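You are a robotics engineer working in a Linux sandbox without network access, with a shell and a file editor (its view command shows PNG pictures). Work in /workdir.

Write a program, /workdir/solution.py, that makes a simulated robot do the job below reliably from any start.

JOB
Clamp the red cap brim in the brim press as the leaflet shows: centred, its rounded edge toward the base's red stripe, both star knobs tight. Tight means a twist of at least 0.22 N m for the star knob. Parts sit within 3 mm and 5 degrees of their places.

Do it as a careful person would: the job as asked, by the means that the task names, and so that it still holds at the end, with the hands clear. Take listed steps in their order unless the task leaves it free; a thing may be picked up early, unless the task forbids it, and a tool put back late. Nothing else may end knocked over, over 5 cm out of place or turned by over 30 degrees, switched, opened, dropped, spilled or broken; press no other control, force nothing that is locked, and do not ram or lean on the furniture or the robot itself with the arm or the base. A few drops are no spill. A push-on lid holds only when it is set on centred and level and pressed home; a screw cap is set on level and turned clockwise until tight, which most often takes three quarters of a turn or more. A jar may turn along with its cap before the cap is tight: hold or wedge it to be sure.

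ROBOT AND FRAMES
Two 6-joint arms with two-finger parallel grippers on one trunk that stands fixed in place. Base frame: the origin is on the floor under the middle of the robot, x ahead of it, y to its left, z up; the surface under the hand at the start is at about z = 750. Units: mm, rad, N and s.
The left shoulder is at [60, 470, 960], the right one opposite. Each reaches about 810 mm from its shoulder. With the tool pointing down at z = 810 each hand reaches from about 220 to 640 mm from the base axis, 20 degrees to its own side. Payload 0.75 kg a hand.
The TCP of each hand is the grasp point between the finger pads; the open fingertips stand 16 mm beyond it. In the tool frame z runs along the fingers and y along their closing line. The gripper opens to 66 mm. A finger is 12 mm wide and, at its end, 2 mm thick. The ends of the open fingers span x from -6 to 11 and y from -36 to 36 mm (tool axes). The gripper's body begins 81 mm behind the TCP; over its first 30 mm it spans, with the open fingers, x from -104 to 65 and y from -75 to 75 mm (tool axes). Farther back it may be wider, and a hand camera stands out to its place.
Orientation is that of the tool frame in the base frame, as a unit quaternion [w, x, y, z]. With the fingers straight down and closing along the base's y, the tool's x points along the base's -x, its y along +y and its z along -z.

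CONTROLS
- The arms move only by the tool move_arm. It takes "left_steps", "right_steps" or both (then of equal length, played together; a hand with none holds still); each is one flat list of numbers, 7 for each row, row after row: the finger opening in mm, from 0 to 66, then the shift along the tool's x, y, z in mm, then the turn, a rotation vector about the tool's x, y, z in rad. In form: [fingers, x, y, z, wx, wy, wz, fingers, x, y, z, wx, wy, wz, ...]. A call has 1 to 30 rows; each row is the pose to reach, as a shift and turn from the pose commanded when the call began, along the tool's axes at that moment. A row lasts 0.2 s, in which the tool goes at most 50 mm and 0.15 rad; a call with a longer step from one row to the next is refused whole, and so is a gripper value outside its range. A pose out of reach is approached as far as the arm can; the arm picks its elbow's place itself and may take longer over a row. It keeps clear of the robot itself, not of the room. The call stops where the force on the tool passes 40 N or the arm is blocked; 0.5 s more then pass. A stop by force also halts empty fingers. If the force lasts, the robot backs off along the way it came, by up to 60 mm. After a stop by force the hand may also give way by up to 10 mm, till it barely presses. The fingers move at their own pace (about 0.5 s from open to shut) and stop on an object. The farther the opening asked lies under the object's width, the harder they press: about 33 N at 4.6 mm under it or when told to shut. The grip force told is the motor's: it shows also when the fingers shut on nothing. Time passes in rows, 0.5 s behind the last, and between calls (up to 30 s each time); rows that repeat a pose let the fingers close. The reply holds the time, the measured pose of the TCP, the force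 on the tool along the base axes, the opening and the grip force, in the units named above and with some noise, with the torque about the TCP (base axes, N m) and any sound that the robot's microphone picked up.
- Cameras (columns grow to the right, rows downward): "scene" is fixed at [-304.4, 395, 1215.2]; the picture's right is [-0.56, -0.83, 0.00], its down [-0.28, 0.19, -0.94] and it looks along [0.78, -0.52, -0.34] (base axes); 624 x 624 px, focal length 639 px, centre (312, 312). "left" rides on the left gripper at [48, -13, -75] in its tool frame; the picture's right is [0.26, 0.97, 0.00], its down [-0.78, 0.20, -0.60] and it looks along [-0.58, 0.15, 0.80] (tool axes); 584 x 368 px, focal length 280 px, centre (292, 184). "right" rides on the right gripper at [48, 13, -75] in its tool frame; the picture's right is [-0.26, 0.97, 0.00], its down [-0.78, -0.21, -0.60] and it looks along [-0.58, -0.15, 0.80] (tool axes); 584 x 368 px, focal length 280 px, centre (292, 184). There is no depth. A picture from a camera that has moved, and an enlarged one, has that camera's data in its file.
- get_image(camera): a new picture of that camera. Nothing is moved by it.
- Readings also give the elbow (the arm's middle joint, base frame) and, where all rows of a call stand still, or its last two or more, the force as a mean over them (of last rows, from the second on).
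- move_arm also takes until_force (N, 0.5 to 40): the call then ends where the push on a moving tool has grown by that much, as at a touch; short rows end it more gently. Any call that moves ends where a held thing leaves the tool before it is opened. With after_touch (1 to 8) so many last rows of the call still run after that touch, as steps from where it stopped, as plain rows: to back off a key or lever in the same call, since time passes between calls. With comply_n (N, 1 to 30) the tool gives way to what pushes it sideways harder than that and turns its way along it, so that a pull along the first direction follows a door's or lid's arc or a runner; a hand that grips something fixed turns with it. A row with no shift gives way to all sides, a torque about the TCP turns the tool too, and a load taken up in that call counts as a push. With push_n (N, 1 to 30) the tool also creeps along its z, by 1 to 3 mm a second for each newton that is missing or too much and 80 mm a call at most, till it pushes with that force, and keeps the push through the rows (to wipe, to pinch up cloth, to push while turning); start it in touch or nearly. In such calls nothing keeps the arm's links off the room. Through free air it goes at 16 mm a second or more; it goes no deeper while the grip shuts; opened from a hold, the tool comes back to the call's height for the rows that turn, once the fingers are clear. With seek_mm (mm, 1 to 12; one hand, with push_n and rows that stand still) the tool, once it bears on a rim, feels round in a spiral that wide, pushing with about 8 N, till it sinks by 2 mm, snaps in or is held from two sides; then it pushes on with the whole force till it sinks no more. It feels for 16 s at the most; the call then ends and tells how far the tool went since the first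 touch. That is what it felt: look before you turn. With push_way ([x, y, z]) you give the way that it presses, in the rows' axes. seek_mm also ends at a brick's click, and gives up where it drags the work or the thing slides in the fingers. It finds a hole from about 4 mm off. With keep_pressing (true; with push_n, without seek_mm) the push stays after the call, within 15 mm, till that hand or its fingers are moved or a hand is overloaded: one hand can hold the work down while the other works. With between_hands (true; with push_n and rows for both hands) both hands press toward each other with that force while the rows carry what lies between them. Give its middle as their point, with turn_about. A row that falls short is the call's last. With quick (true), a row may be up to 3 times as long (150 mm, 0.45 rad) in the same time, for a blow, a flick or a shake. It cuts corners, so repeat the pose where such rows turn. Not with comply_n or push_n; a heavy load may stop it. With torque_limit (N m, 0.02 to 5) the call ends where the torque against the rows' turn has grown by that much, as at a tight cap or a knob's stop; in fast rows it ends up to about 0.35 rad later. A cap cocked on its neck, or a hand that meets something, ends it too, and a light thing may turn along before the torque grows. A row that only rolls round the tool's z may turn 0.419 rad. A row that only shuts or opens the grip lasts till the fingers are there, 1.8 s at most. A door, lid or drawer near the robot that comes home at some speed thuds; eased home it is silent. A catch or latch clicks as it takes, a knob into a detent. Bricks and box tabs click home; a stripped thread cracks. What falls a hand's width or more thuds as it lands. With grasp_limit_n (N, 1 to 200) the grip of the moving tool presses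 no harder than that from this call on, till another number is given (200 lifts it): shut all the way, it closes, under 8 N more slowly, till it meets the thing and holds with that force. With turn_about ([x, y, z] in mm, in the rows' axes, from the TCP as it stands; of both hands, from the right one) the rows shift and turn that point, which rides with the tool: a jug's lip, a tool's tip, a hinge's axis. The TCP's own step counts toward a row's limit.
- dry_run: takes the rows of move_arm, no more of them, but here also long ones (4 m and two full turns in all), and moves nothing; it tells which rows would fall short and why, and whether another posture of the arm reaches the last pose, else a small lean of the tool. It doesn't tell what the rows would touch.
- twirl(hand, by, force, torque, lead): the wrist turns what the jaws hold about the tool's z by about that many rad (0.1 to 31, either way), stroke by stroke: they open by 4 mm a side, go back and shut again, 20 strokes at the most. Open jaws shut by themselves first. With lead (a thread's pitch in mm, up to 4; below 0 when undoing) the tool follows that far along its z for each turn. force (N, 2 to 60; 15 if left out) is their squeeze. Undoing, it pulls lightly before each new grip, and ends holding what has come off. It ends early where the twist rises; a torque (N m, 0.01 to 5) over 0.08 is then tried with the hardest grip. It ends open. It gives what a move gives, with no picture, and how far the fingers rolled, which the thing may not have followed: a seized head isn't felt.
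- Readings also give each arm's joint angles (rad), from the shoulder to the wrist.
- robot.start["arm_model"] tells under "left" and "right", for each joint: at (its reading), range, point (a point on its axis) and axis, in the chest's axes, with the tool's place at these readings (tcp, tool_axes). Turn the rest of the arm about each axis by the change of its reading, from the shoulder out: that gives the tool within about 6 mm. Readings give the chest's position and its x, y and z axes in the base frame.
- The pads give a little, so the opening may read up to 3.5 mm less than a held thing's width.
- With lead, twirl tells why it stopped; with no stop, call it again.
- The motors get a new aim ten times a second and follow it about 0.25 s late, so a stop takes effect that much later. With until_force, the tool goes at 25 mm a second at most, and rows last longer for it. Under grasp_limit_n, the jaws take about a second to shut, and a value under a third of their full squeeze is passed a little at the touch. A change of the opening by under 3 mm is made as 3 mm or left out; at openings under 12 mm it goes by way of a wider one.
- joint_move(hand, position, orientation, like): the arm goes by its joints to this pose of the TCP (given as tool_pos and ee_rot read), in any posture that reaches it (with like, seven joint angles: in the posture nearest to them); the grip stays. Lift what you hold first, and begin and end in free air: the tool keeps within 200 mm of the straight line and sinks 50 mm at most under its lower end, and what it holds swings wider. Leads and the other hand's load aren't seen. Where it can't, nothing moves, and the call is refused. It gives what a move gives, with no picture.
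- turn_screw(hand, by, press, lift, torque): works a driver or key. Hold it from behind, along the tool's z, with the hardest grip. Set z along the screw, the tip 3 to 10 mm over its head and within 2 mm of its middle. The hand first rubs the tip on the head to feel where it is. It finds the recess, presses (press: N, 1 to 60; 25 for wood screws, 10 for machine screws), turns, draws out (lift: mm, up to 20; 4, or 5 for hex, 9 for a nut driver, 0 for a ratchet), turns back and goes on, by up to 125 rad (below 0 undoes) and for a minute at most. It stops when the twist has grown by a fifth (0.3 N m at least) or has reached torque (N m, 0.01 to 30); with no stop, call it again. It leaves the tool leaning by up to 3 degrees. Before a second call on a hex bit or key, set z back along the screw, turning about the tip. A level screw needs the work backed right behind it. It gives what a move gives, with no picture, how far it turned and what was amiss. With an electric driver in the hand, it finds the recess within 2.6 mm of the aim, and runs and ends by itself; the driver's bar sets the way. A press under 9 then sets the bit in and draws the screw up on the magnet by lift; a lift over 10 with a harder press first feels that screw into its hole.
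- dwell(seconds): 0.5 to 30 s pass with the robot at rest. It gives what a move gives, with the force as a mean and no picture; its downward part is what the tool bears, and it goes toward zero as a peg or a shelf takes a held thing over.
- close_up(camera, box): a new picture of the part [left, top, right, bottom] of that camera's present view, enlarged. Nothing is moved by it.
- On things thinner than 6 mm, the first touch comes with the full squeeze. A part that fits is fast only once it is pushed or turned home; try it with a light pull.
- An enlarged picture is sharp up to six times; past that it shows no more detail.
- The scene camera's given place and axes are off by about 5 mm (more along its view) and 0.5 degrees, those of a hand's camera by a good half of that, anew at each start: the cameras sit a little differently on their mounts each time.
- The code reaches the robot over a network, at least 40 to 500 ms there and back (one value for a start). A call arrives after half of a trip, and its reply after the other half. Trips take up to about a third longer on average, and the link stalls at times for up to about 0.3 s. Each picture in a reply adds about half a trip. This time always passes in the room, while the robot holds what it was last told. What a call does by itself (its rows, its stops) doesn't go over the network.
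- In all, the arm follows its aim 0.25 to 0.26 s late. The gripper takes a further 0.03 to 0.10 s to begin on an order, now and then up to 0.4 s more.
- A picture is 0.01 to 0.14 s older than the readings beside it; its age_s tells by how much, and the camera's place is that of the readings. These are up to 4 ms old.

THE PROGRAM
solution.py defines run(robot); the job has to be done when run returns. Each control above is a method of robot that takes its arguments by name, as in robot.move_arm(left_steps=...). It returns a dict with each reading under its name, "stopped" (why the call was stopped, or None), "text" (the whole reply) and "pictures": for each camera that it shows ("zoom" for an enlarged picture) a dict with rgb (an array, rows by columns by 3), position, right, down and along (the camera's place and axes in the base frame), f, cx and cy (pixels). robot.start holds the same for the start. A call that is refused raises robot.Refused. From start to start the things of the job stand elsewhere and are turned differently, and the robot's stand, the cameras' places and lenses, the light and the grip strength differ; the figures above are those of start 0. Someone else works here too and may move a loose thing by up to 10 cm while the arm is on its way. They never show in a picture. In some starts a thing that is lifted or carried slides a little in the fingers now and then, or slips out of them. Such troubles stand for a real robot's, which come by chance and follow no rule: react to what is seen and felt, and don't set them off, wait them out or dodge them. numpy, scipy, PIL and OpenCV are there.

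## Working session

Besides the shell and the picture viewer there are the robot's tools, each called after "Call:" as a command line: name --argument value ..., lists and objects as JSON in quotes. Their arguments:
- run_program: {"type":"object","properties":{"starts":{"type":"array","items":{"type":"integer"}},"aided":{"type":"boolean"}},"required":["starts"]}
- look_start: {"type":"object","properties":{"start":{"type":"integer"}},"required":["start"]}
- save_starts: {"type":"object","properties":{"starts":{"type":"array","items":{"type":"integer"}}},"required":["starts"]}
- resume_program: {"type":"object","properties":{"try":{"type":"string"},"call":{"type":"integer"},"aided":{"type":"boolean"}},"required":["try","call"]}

Start 0 reads:
clock: 0.0
left_tool_pos: [350.2, 47.3, 1031.9]
left_ee_rot: [-0.007, 0.003, 1.0, 0.01]
left_ft_force: [-0.4, -0.2, -0.5]
left_wrist_torque: [-0.01, 0.0, -0.01]
left_opening: 65.9
left_finger_force: 0.0
left_joint angles: [0.969, 0.628, 0.0, 0.728, 0.0, 1.81, 0.962]
left_elbow: [186.8, 284.9, 1168.0]
right_tool_pos: [314.9, -276.4, 1122.8]
right_ee_rot: [-0.007, -0.001, 1.0, -0.005]
right_ft_force: [0.7, -0.1, 0.2]
right_wrist_torque: [-0.02, -0.03, -0.01]
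right_opening: 65.9
right_finger_force: 0.2
right_joint angles: [0.649, -0.099, 0.0, 1.475, 0.0, 1.784, 0.648]
right_elbow: [83.9, -451.9, 1263.8]
chest position: [0.1, -0.0, 959.9]
chest axes: [[1.0, -0.0002, 0.0], [0.0002, 1.0, 0.0], [0.0, 0.0, 1.0]]
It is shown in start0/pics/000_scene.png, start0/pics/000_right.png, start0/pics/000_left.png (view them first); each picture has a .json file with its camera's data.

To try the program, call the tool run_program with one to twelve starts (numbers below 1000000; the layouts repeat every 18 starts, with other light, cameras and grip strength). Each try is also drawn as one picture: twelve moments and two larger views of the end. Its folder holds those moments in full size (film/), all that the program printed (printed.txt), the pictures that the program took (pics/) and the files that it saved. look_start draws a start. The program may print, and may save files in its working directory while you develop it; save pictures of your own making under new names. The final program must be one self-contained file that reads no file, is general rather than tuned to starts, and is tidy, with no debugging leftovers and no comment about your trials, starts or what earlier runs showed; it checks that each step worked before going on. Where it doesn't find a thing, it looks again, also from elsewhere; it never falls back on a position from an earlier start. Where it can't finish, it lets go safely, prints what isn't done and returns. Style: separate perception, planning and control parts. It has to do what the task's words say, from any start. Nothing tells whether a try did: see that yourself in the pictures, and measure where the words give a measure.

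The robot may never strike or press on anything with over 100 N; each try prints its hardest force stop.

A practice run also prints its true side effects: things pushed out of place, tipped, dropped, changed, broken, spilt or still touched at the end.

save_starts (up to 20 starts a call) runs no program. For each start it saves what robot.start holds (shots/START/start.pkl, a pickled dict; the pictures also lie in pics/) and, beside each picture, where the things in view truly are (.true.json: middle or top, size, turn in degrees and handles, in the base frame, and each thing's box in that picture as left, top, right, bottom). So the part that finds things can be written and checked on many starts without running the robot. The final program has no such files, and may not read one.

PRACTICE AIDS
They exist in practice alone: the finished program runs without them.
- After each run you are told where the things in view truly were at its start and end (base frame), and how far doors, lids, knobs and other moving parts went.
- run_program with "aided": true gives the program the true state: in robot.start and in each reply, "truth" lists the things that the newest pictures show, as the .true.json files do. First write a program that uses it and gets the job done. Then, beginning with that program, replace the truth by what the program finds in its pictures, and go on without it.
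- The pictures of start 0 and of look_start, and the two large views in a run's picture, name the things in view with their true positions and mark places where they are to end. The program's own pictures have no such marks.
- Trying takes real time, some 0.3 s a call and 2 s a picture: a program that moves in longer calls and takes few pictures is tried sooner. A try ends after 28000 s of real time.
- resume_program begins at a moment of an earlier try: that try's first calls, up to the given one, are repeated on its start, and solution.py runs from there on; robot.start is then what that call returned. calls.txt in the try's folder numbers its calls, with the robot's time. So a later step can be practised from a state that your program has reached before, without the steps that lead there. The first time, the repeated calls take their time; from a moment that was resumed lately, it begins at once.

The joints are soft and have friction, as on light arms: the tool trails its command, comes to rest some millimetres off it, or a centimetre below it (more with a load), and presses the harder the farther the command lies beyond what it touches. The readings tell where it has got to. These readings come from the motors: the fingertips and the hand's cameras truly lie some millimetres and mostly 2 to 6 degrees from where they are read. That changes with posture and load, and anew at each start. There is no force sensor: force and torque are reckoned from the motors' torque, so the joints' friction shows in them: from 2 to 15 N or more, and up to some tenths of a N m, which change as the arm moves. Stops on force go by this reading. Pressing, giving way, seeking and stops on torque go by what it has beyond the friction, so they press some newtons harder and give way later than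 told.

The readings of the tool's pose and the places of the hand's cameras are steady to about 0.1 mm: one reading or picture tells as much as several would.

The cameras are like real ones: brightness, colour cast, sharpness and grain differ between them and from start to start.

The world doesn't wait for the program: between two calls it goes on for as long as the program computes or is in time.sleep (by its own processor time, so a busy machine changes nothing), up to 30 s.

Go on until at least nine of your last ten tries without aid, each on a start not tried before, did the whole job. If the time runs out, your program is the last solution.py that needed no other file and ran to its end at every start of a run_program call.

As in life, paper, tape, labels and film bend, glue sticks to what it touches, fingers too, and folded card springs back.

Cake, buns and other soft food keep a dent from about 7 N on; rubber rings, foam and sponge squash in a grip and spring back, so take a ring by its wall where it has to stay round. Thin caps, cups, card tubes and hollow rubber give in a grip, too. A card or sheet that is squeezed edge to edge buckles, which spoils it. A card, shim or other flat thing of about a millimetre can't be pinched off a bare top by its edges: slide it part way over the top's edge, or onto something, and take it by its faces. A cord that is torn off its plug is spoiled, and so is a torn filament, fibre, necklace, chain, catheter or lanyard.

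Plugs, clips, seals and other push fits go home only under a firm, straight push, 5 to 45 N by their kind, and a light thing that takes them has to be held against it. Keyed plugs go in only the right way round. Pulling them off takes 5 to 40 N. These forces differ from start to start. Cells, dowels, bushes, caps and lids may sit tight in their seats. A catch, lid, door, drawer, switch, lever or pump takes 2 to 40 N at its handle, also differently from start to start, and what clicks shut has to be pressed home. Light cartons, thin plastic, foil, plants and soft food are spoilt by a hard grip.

```bash
cd /workdir; ls -laR . | head -50; cat start0/pics/*.json; nproc; python3 -c "import cv2, scipy, numpy; print(cv2.__version__, scipy.__version__, numpy.__version__)"
```

```text
.:
total 16
drwxr-xr-x  4 agent agent 4096 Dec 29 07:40 .
drwxr-xr-x 22 root  root  4096 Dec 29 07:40 ..
drwxr-xr-x  2 agent agent 4096 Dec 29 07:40 pics
drwxr-xr-x  3 agent agent 4096 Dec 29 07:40 start0

./pics:
total 8
drwxr-xr-x 2 agent agent 4096 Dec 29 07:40 .
drwxr-xr-x 4 agent agent 4096 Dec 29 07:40 ..

./start0:
total 12
drwxr-xr-x 3 agent agent 4096 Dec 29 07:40 .
drwxr-xr-x 4 agent agent 4096 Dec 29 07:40 ..
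drwxr-xr-x 2 agent agent 4096 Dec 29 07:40 pics

./start0/pics:
total 1060
drwxr-xr-x 2 agent agent   4096 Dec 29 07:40 .
drwxr-xr-x 3 agent agent   4096 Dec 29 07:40 ..
-rw-r--r-- 1 agent agent    194 Jan  1  1970 000_left.json
-rw-r--r-- 1 agent agent 258182 Jan  1  1970 000_left.png
-rw-r--r-- 1 agent agent    196 Jan  1  1970 000_right.json
-rw-r--r-- 1 agent agent 318562 Jan  1  1970 000_right.png
-rw-r--r-- 1 agent agent    198 Jan  1  1970 000_scene.json
-rw-r--r-- 1 agent agent 479991 Jan  1  1970 000_scene.png
{"position": [303.7, 33.1, 1106.9], "right": [-0.2502, 0.968, 0.0218], "down": [0.7854, 0.1897, 0.5891], "along": [0.5662, 0.1645, -0.8078], "f": 279.6, "cx": 292.0, "cy": 184.0, "age_s": 0.126}{"position": [267.4, -263.0, 1197.1], "right": [0.2542, 0.967, -0.0151], "down": [0.785, -0.1972, 0.5873], "along": [0.5649, -0.1611, -0.8093], "f": 279.6, "cx": 292.0, "cy": 184.0, "age_s": 0.13}{"position": [-304.4, 395.0, 1215.2], "right": [-0.5564, -0.8309, 0.0], "down": [-0.2846, 0.1905, -0.9395], "along": [0.7807, -0.5227, -0.3425], "f": 639.0, "cx": 312.0, "cy": 312.0, "age_s": 0.102}2
4.12.0 1.16.1 2.3.5
```

View /workdir/start0/pics/000_scene.png

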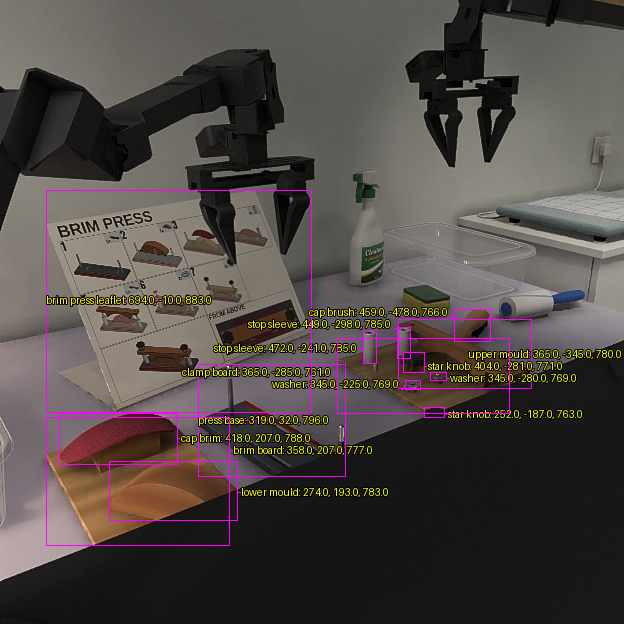

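View /workdir/start0/pics/000_right.png

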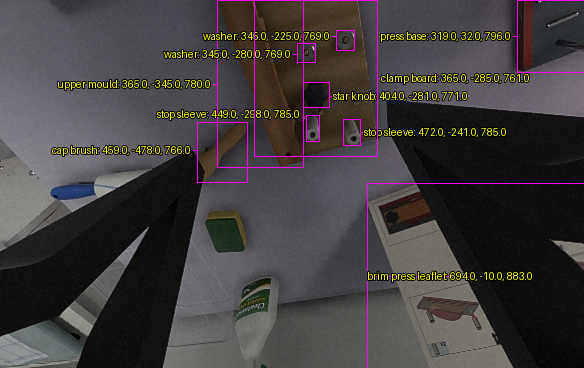

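View /workdir/start0/pics/000_left.png

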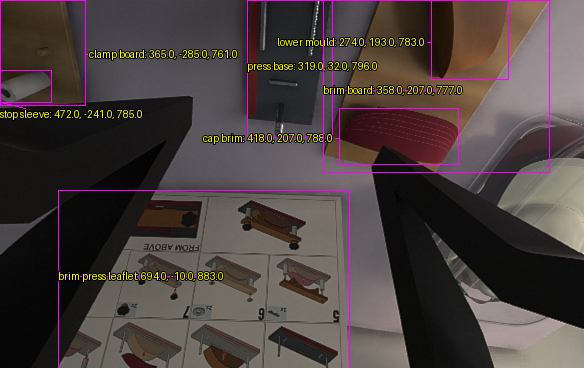

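Call:
save_starts --starts '[0,1,2,3,4,5,6,7,8,9,10,11,12,13,14,15,16,17]'

```text
shots/0: start.pkl, pics/000_scene.true.json, pics/000_right.true.json, pics/000_left.true.json
shots/1: start.pkl, pics/000_scene.true.json, pics/000_right.true.json, pics/000_left.true.json
shots/2: start.pkl, pics/000_scene.true.json, pics/000_right.true.json, pics/000_left.true.json
shots/3: start.pkl, pics/000_scene.true.json, pics/000_right.true.json, pics/000_left.true.json
shots/4: start.pkl, pics/000_scene.true.json, pics/000_right.true.json, pics/000_left.true.json
shots/5: start.pkl, pics/000_scene.true.json, pics/000_right.true.json, pics/000_left.true.json
shots/6: start.pkl, pics/000_scene.true.json, pics/000_right.true.json, pics/000_left.true.json
shots/7: start.pkl, pics/000_scene.true.json, pics/000_right.true.json, pics/000_left.true.json
shots/8: start.pkl, pics/000_scene.true.json, pics/000_right.true.json, pics/000_left.true.json
shots/9: start.pkl, pics/000_scene.true.json, pics/000_right.true.json, pics/000_left.true.json
shots/10: start.pkl, pics/000_scene.true.json, pics/000_right.true.json, pics/000_left.true.json
shots/11: start.pkl, pics/000_scene.true.json, pics/000_right.true.json, pics/000_left.true.json
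shots/12: start.pkl, pics/000_scene.true.json, pics/000_right.true.json, pics/000_left.true.json
shots/13: start.pkl, pics/000_scene.true.json, pics/000_right.true.json, pics/000_left.true.json
shots/14: start.pkl, pics/000_scene.true.json, pics/000_right.true.json, pics/000_left.true.json
shots/15: start.pkl, pics/000_scene.true.json, pics/000_right.true.json, pics/000_left.true.json
shots/16: start.pkl, pics/000_scene.true.json, pics/000_right.true.json, pics/000_left.true.json
shots/17: start.pkl, pics/000_scene.true.json, pics/000_right.true.json, pics/000_left.true.json
```

```bash
cd /workdir; cat > solution.py <<'E'
import numpy as np, pickle
from PIL import Image
def run(robot):
    s=robot.start
    for k,v in s.items():
        if k!='pictures': print(k, v)
    print(dir(robot))
    for i,(cam,box) in enumerate([("scene",[40,185,320,420]),("scene",[40,200,190,330]),("scene",[150,180,300,330]),("scene",[80,280,230,400]),("scene",[190,270,330,400]),("left",[58,190,350,368]),("scene",[190,350,360,490]),("scene",[40,400,240,550]),("scene",[330,290,530,430])]):
        r=robot.close_up(camera=cam,box=box)
        print(r['text'])
        print({k:(v.shape if k=='rgb' else v) for k,v in r['pictures']['zoom'].items()})
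E
```

```text
(no output)
```

Call:
run_program --starts '[0]' --aided true

```text
start 0: the program ran to its end; ended at 3 s after 9 calls; force stops 0; side effects: none; picture: runs/002_start0/film.png
truly, at the start (base frame, mm): press base middle [319.0, 32.0, 796.0], turned 8.0 degrees; lower mould middle [274.0, 193.0, 783.0], turned -143.0 degrees; cap brim middle [418.0, 207.0, 788.0], turned -90.0 degrees; upper mould middle [365.0, -345.0, 780.0], turned 0.0 degrees; stop sleeve middle [449.0, -298.0, 785.0], turned -87.0 degrees; washer middle [345.0, -225.0, 769.0], turned -90.0 degrees; stop sleeve middle [472.0, -241.0, 785.0], turned 0.0 degrees; washer middle [345.0, -280.0, 769.0], turned -90.0 degrees; star knob middle [404.0, -281.0, 771.0], turned -77.0 degrees; star knob middle [252.0, -187.0, 763.0], turned 0.0 degrees; brim board middle [358.0, 207.0, 777.0], turned -90.0 degrees; clamp board middle [365.0, -285.0, 761.0], turned -90.0 degrees; brim press leaflet middle [694.0, -10.0, 883.0], turned -78.0 degrees; cap brush middle [459.0, -478.0, 766.0], turned -62.0 degrees
truly, at the end (base frame, mm): press base middle [319.0, 32.0, 796.0], turned 8.0 degrees; lower mould middle [274.0, 193.0, 783.0], turned -143.0 degrees; cap brim middle [418.0, 207.0, 788.0], turned -90.0 degrees; upper mould middle [365.0, -345.0, 780.0], turned 0.0 degrees; stop sleeve middle [449.0, -298.0, 785.0], turned -87.0 degrees; washer middle [345.0, -225.0, 769.0], turned -90.0 degrees; stop sleeve middle [472.0, -241.0, 785.0], turned 0.0 degrees; washer middle [345.0, -280.0, 769.0], turned -90.0 degrees; star knob middle [404.0, -281.0, 771.0], turned -77.0 degrees; star knob middle [252.0, -187.0, 763.0], turned 0.0 degrees; brim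 board middle [358.0, 207.0, 777.0], turned -90.0 degrees; clamp board middle [365.0, -285.0, 761.0], turned -90.0 degrees; brim press leaflet middle [694.0, -10.0, 883.0], turned -78.0 degrees; cap brush middle [459.0, -478.0, 766.0], turned -62.0 degrees
]), 'f': 1424.0, 'cx': 606.2, 'cy': 333.2, 'age_s': 0.118, 'rgb': (624, 624, 3)}
4.16 times; it has an f, cx and cy of its own
{'position': array([-304.4,  395. , 1215.2]), 'right': array([-0.5564, -0.8309,  0.    ]), 'down': array([-0.2846,  0.1905, -0.9395]), 'along': array([ 0.7807, -0.5227, -0.3425]), 'f': 2658.1, 'cx': 1131.5, 'cy': 507.5, 'age_s': 0.124, 'rgb': (624, 624, 3)}
4.16 times; it has an f, cx and cy of its own
{'position': array([-304.4,  395. , 1215.2]), 'right': array([-0.5564, -0.8309,  0.    ]), 'down': array([-0.2846,  0.1905, -0.9395]), 'along': array([ 0.7807, -0.5227, -0.3425]), 'f': 2658.1, 'cx': 673.9, 'cy': 549.1, 'age_s': 0.112, 'rgb': (624, 624, 3)}
4.16 times; it has an f, cx and cy of its own
{'position': array([-304.4,  395. , 1215.2]), 'right': array([-0.5564, -0.8309,  0.    ]), 'down': array([-0.2846,  0.1905, -0.9395]), 'along': array([ 0.7807, -0.5227, -0.3425]), 'f': 2658.1, 'cx': 965.1, 'cy': 195.5, 'age_s': 0.123, 'rgb': (624, 624, 3)}
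4.46 times; it has an f, cx and cy of its own
{'position': array([-304.4,  395. , 1215.2]), 'right': array([-0.5564, -0.8309,  0.    ]), 'down': array([-0.2846,  0.1905, -0.9395]), 'along': array([ 0.7807, -0.5227, -0.3425]), 'f': 2848.0, 'cx': 543.8, 'cy': 209.5, 'age_s': 0.105, 'rgb': (624, 624, 3)}
2.00 times; it has an f, cx and cy of its own
{'position': array([ 303.7,   33.2, 1106.9]), 'right': array([-0.2503,  0.968 ,  0.0219]), 'down': array([0.7854, 0.1898, 0.5891]), 'along': array([ 0.5662,  0.1646, -0.8077]), 'f': 559.1, 'cx': 468.0, 'cy': 0.0, 'age_s': 0.12, 'rgb': (368, 584, 3)}
3.67 times; it has an f, cx and cy of its own
{'position': array([-304.4,  395. , 1215.2]), 'right': array([-0.5564, -0.8309,  0.    ]), 'down': array([-0.2846,  0.1905, -0.9395]), 'along': array([ 0.7807, -0.5227, -0.3425]), 'f': 2345.4, 'cx': 447.8, 'cy': -84.4, 'age_s': 0.126, 'rgb': (624, 624, 3)}
3.12 times; it has an f, cx and cy of its own
{'position': array([-304.4,  395. , 1215.2]), 'right': array([-0.5564, -0.8309,  0.    ]), 'down': array([-0.2846,  0.1905, -0.9395]), 'along': array([ 0.7807, -0.5227, -0.3425]), 'f': 1993.6, 'cx': 848.6, 'cy': -196.6, 'age_s': 0.107, 'rgb': (624, 624, 3)}
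3.12 times; it has an f, cx and cy of its own
{'position': array([-304.4,  395. , 1215.2]), 'right': array([-0.5564, -0.8309,  0.    ]), 'down': array([-0.2846,  0.1905, -0.9395]), 'along': array([ 0.7807, -0.5227, -0.3425]), 'f': 1993.6, 'cx': -56.2, 'cy': 162.2, 'age_s': 0.112, 'rgb': (624, 624, 3)}
```

```bash
cd /workdir; ls -R runs | head -80; head -c 9000 runs/002_start0/printed.txt; cat shots/0/pics/000_scene.true.json
```

```text
runs:
002_start0

runs/002_start0:
calls.txt
film
film.png
pics
printed.txt
solution.py

runs/002_start0/film:
00_0s.png
01_0s.png
02_0s.png
03_0s.png
04_0s.png
05_0s.png
06_3s.png
07_3s.png
08_3s.png
09_3s.png
10_3s.png
11_3s.png

runs/002_start0/pics:
000_left.json
000_left.png
000_right.json
000_right.png
000_scene.json
000_scene.png
001_zoom.json
001_zoom.png
002_zoom.json
002_zoom.png
003_zoom.json
003_zoom.png
004_zoom.json
004_zoom.png
005_zoom.json
005_zoom.png
006_zoom.json
006_zoom.png
007_zoom.json
007_zoom.png
008_zoom.json
008_zoom.png
009_zoom.json
009_zoom.png
stopped None
text clock: 0.0
left_tool_pos: [350.2, 47.3, 1031.9]
left_ee_rot: [-0.007, 0.003, 1.0, 0.01]
left_ft_force: [-0.4, -0.2, -0.5]
left_wrist_torque: [-0.01, 0.0, -0.01]
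left_opening: 65.9
left_finger_force: 0.0
left_joint angles: [0.969, 0.628, 0.0, 0.728, 0.0, 1.81, 0.962]
left_elbow: [186.8, 284.9, 1168.0]
right_tool_pos: [314.9, -276.4, 1122.8]
right_ee_rot: [-0.007, -0.001, 1.0, -0.005]
right_ft_force: [0.7, -0.1, 0.2]
right_wrist_torque: [-0.02, -0.03, -0.01]
right_opening: 65.9
right_finger_force: 0.2
right_joint angles: [0.649, -0.099, 0.0, 1.475, 0.0, 1.784, 0.648]
right_elbow: [83.9, -451.9, 1263.8]
chest position: [0.1, -0.0, 959.9]
chest axes: [[1.0, -0.0002, 0.0], [0.0002, 1.0, 0.0], [0.0, 0.0, 1.0]]
clock 0.0
left_tool_pos [350.2, 47.3, 1031.9]
left_ee_rot [-0.007, 0.003, 1.0, 0.01]
left_ft_force [-0.4, -0.2, -0.5]
left_wrist_torque [-0.01, 0.0, -0.01]
left_opening 65.9
left_finger_force 0.0
left_joint angles [0.969, 0.628, 0.0, 0.728, 0.0, 1.81, 0.962]
left_elbow [186.8, 284.9, 1168.0]
right_tool_pos [314.9, -276.4, 1122.8]
right_ee_rot [-0.007, -0.001, 1.0, -0.005]
right_ft_force [0.7, -0.1, 0.2]
right_wrist_torque [-0.02, -0.03, -0.01]
right_opening 65.9
right_finger_force 0.2
right_joint angles [0.649, -0.099, 0.0, 1.475, 0.0, 1.784, 0.648]
right_elbow [83.9, -451.9, 1263.8]
chest position [0.1, -0.0, 959.9]
chest axes [[1.0, -0.0002, 0.0], [0.0002, 1.0, 0.0], [0.0, 0.0, 1.0]]
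truth [{'name': 'press base', 'centre': [319.0, 32.0, 796.0], 'size': [270.0, 85.0, 93.0], 'yaw': 8.0, 'tilt': 0, 'foot_top_z': [750.0, 843.0]}, {'name': 'lower mould', 'centre': [274.0, 193.0, 783.0], 'size': [159.0, 46.0, 50.0], 'yaw': -143.0, 'tilt': 0, 'foot_top_z': [758.0, 808.0]}, {'name': 'cap brim', 'centre': [418.0, 207.0, 788.0], 'size': [152.0, 68.0, 38.0], 'yaw': -90.0, 'tilt': 0, 'foot_top_z': [769.0, 807.0]}, {'name': 'upper mould', 'centre': [365.0, -345.0, 780.0], 'size': [260.0, 40.0, 43.0], 'yaw': 0.0, 'tilt': 0, 'foot_top_z': [758.0, 801.0]}, {'name': 'stop sleeve', 'centre': [449.0, -298.0, 785.0], 'size': [20.0, 19.0, 54.0], 'yaw': -87.0, 'tilt': 0, 'foot_top_z': [758.0, 812.0]}, {'name': 'washer', 'centre': [345.0, -225.0, 769.0], 'size': [24.0, 23.0, 3.0], 'yaw': -90.0, 'tilt': 0, 'foot_top_z': [768.0, 771.0]}, {'name': 'stop sleeve', 'centre': [472.0, -241.0, 785.0], 'size': [20.0, 19.0, 54.0], 'yaw': 0.0, 'tilt': 0, 'foot_top_z': [758.0, 812.0]}, {'name': 'washer', 'centre': [345.0, -280.0, 769.0], 'size': [24.0, 23.0, 3.0], 'yaw': -90.0, 'tilt': 0, 'foot_top_z': [768.0, 771.0]}, {'name': 'star knob', 'centre': [404.0, -281.0, 771.0], 'size': [37.0, 37.0, 26.0], 'yaw': -77.0, 'tilt': 0, 'foot_top_z': [758.0, 784.0]}, {'name': 'star knob', 'centre': [252.0, -187.0, 763.0], 'size': [37.0, 37.0, 26.0], 'yaw': 0.0, 'tilt': 0, 'foot_top_z': [750.0, 776.0]}, {'name': 'brim board', 'centre': [358.0, 207.0, 777.0], 'size': [170.0, 260.0, 54.0], 'yaw': -90.0, 'tilt': 0, 'foot_top_z': [750.0, 804.0]}, {'name': 'clamp board', 'centre': [365.0, -285.0, 761.0], 'size': [170.0, 290.0, 23.0], 'yaw': -90.0, 'tilt': 0, 'foot_top_z': [750.0, 773.0]}, {'name': 'brim press leaflet', 'centre': [694.0, -10.0, 883.0], 'size': [420.0, 193.0, 265.0], 'yaw': -78.0, 'tilt':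 0, 'foot_top_z': [750.0, 1015.0]}, {'name': 'cap brush', 'centre': [459.0, -478.0, 766.0], 'size': [175.0, 38.0, 32.0], 'yaw': -62.0, 'tilt': 0, 'foot_top_z': [750.0, 782.0]}]
arm_model {'left': {'at': [0.96883, 0.62762, 0.0, 0.72833, 0.00052, 1.80973, 0.9622], 'range': [[-3.05433, 3.05433], [-1.81514, 1.22173], [0.0, 0.0], [0.03491, 3.10669], [-3.05433, 3.05433], [-1.8326, 2.19911], [-3.05433, 3.05433]], 'point': [[60.0, 470.0, -48.1], [60.0, 470.0, 0.0], [60.0, 470.0, 0.0], [187.1, 285.1, 207.9], [297.7, 124.0, 250.5], [353.0, 43.5, 271.8], [351.6, 45.5, 167.1]], 'axis': [[0.0, 0.0, -1.0], [0.8242, 0.5663, 0.0], [0.0, 0.0, 0.0], [0.8242, 0.5663, 0.0], [-0.5532, 0.8053, -0.2132], [0.8243, 0.5662, -0.0004], [0.014, -0.0197, 0.9997]], 'slides': [False, False, False, False, False, False, False], 'tcp': [350.3, 47.4, 72.1], 'tool_axes': [[-0.9999, 0.0058, 0.0134], [0.006, 0.9998, 0.0196], [-0.0133, 0.0197, -0.9997]]}, 'right': {'at': [0.64996, -0.09896, 0.0, 1.4748, 0.00017, 1.78408, 0.64734], 'range': [[-3.05433, 3.05433], [-1.81514, 1.22173], [0.0, 0.0], [0.03491, 3.10669], [-3.05433, 3.05433], [-1.8326, 2.19911], [-3.05433, 3.05433]], 'point': [[60.0, -470.0, -48.0], [60.0, -470.0, 0.0], [60.0, -470.0, 0.0], [83.6, -452.1, 304.4], [239.8, -333.3, 343.1], [317.9, -273.9, 362.5], [316.4, -275.1, 257.8]], 'axis': [[0.0, 0.0, 1.0], [-0.6052, 0.7961, 0.0], [0.0, 0.0, 0.0], [-0.6052, 0.7961, 0.0], [0.781, 0.5937, 0.1936], [-0.6052, 0.7961, 0.0001], [-0.0147, -0.0111, -0.9998]], 'slides': [False, False, False, False, False, False, False], 'tcp': [315.0, -276.1, 162.8], 'tool_axes': [[-0.9999, -0.0018, 0.0139], [-0.0019, 0.9999, -0.011], [-0.0139, -0.0111, -0.9998]]}}
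['Refused', '__class__', '__delattr__', '__dict__', '__dir__', '__doc__', '__eq__', '__firstlineno__', '__format__', '__ge__', '__getattr__', '__getattribute__', '__getstate__', '__gt__', '__hash__', '__init__', '__init_subclass__', '__le__', '__lt__', '__module__', '__ne__', '__new__', '__reduce__', '__reduce_ex__', '__repr__', '__setattr__', '__sizeof__', '__static_attributes__', '__str__', '__subclasshook__', '__weakref__', '_answer', '_n', 'start']
2.23 times; it has an f, cx and cy of its own
{'position': array([-304.4,  395. , 1215.2]), 'right': array([-0.5564, -0.8309,  0.    ]), 'down': array([-0.2846,  0.1905, -0.9395]), 'along': array([ 0.7807, -0.5227, -0.3425]), 'f': 1424.0, 'cx': 606.2, 'cy': 333.2, 'age_s': 0.118, 'rgb': (624, 624, 3)}
4.16 times; it has an f, cx and cy of its own
{'position': array([-304.4,  395. , 1215.2]), 'right': array([-0.5564, -0.8309,  0.    ]), 'down': array([-0.2846,  0.1905, -0.9395]), 'along': array([ 0.7807, -0.5227, -0.3425]), 'f': 2658.1, 'cx': 1131.5, 'cy': 507.5, 'age_s': 0.124, 'rgb': (624, 624, 3)}
4.16 times; it has an f, cx and cy of its own
{'position': array([-304.4,  395. , 1215.2]), 'right': array([-0.5564, -0.8309,  0.    ]), 'down': array([-0.2846,  0.1905, -0.9395]), 'along': array([ 0.7807, -0.5227, -0.3425]), 'f': 2658.1, 'cx': 673.9, 'cy': 549.1, 'age_s': 0.112, 'rgb': (624, 624, 3)}
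4.16 times; it has an f, cx and cy of its own
{'position': array([-304.4,  395. , 1215.2]), 'right': array([-0.5564, -0.8309,  0.    ]), 'down': array([-0.2846,  0.1905, -0.9395]), 'along': array([ 0.7807, -0.5227, -0.3425]), 'f': 2658.1, 'cx': 965.1, 'cy': 195.5, 'age_s': 0.123, 'rgb': (624, 624, 3)}
4.46 times; it has an f, cx and cy of its own
{'position': array([-304.4,  395. , 1215.2]), 'right': array([-0.5564, -0.8309,  0.    ]), 'down': array([-0.2846,  0.1905, -0.9395]), 'along': array([ 0.7807, -0.5227, -0.3425]), 'f': 2848.0, 'cx': 543.8, 'cy': 209.5, 'age_s': 0.105, 'rgb': (624, 624, 3)}
2.00 times; it has an f, cx and cy of its own
{'position': array([ 303.7,   33.2, 1106.9]), 'right': array([-0.2503,  0.968 ,  0.0219]), 'down': array([0.7854, 0.1898, 0.5891]), 'along': array([ 0.5662,  0.1646, -0.8077]), 'f': 559.1, 'cx': 468.0, 'cy': 0.0, 'age_s': 0.12, 'rgb': (368, 584, 3)}
3.67 times; it has an f, cx and cy of its own
{'position': array([-304.4,  395. , 1215.2]), 'right': array([-0.5564, -0.8309,  0.    ]), 'down': array([-0.2846,  0.1905, -0.9395]), 'along': array([ 0.7807, -0.5227, -0.3425]), 'f': 2345.4, 'cx': 447.8, 'cy': -84.4, 'age_s': 0.126, 'rgb': (624, 624, 3)}
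3.12 times; it has an f, cx and cy of its own
{'position': array([-304.4,  395. , 1215.2]), 'right': array([-0.5564, -0.8309,  0.    ]), 'down': array([-0.2846,  0.1905, -0.9395]), 'along': array([ 0.7807, -0.5227, -0.3425]), 'f': 1993.6, 'cx': 848.6, 'cy': -196.6, 'age_s': 0.107, 'rgb': (624, 624, 3)}
3.12 times; it has an f, cx and cy of its own
{'position': array([-304.4,  395. , 1215.2]), 'right': array([-0.5564, -0.8309,  0.    ]), 'down': array([-0.2846,  0.1905, -0.9395]), 'along': array([ 0.7807, -0.5227, -0.3425]), 'f': 1993.6, 'cx': -56.2, 'cy': 162.2, 'age_s': 0.112, 'rgb': (624, 624, 3)}
{"time_s": 0.0, "things": [{"name": "press base", "centre": [319.0, 32.0, 796.0], "size": [270.0, 85.0, 93.0], "yaw": 8.0, "tilt": 0, "foot_top_z": [750.0, 843.0], "box": [198, 364, 345, 476]}, {"name": "lower mould", "centre": [274.0, 193.0, 783.0], "size": [159.0, 46.0, 50.0], "yaw": -143.0, "tilt": 0, "foot_top_z": [758.0, 808.0], "box": [109, 461, 237, 520]}, {"name": "cap brim", "centre": [418.0, 207.0, 788.0], "size": [152.0, 68.0, 38.0], "yaw": -90.0, "tilt": 0, "foot_top_z": [769.0, 807.0], "box": [59, 413, 177, 464]}, {"name": "upper mould", "centre": [365.0, -345.0, 780.0], "size": [260.0, 40.0, 43.0], "yaw": 0.0, "tilt": 0, "foot_top_z": [758.0, 801.0], "box": [398, 319, 531, 388]}, {"name": "stop sleeve", "centre": [449.0, -298.0, 785.0], "size": [20.0, 19.0, 54.0], "yaw": -87.0, "tilt": 0, "foot_top_z": [758.0, 812.0], "box": [397, 327, 410, 358]}, {"name": "washer", "centre": [345.0, -225.0, 769.0], "size": [24.0, 23.0, 3.0], "yaw": -90.0, "tilt": 0, "foot_top_z": [768.0, 771.0], "box": [405, 380, 420, 389]}, {"name": "stop sleeve", "centre": [472.0, -241.0, 785.0], "size": [20.0, 19.0, 54.0], "yaw": 0.0, "tilt": 0, "foot_top_z": [758.0, 812.0], "box": [363, 330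, 376, 363]}, {"name": "washer", "centre": [345.0, -280.0, 769.0], "size": [24.0, 23.0, 3.0], "yaw": -90.0, "tilt": 0, "foot_top_z": [768.0, 771.0], "box": [430, 372, 446, 380]}, {"name": "star knob", "centre": [404.0, -281.0, 771.0], "size": [37.0, 37.0, 26.0], "yaw": -77.0, "tilt": 0, "foot_top_z": [758.0, 784.0], "box": [403, 352, 424, 372]}, {"name": "star knob", "centre": [252.0, -187.0, 763.0], "size": [37.0, 37.0, 26.0], "yaw": 0.0, "tilt": 0, "foot_top_z": [750.0, 776.0], "box": [424, 407, 444, 417]}, {"name": "brim board", "centre": [358.0, 207.0, 777.0], "size": [170.0, 260.0, 54.0], "yaw": -90.0, "tilt": 0, "foot_top_z": [750.0, 804.0], "box": [46, 417, 229, 545]}, {"name": "clamp board", "centre": [365.0, -285.0, 761.0], "size": [170.0, 290.0, 23.0], "yaw": -90.0, "tilt": 0, "foot_top_z": [750.0, 773.0], "box": [337, 338, 509, 413]}, {"name": "brim press leaflet", "centre": [694.0, -10.0, 883.0], "size": [420.0, 193.0, 265.0], "yaw": -78.0, "tilt": 0, "foot_top_z": [750.0, 1015.0], "box": [46, 190, 311, 412]}, {"name": "cap brush", "centre": [459.0, -478.0, 766.0], "size": [175.0, 38.0, 32.0], "yaw": -62.0, "tilt": 0, "foot_top_z": [750.0, 782.0], "box": [454, 309, 490, 341]}]}
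```

View /workdir/runs/002_start0/pics/001_zoom.png

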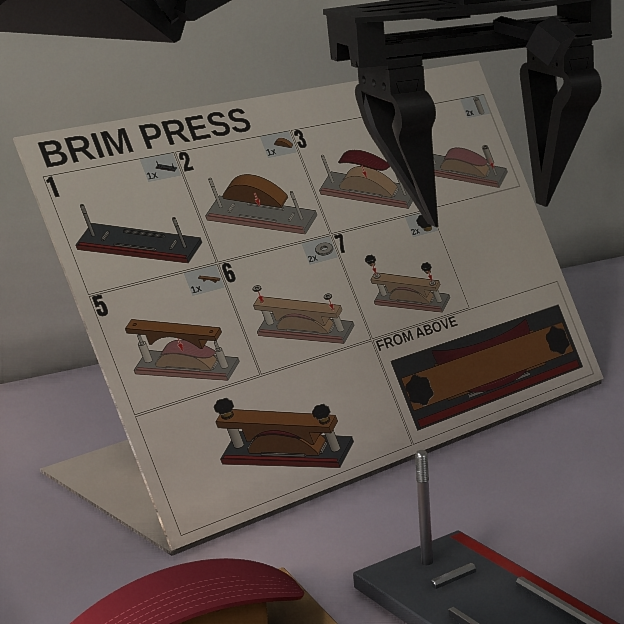

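```bash
cd /workdir; mkdir -p v; cat > mont.py <<'E'
import sys
from PIL import Image
def mont(files,out,cols=2,scale=1.0):
    ims=[Image.open(f).convert('RGB') for f in files]
    ims=[i.resize((int(i.width*scale),int(i.height*scale)),Image.LANCZOS) for i in ims]
    w=max(i.width for i in ims);h=max(i.height for i in ims)
    rows=(len(ims)+cols-1)//cols
    M=Image.new('RGB',(w*cols,h*rows))
    for k,i in enumerate(ims): M.paste(i,((k%cols)*w,(k//cols)*h))
    M.save(out)
if __name__=='__main__':
    mont(sys.argv[4:],sys.argv[1],int(sys.argv[2]),float(sys.argv[3]))
E
P=runs/002_start0/pics; python3 mont.py v/a.png 2 1 $P/00[2345]_zoom.png;  python3 mont.py v/b.png 2 1 $P/00[6789]_zoom.png
```

```text
(no output)
```

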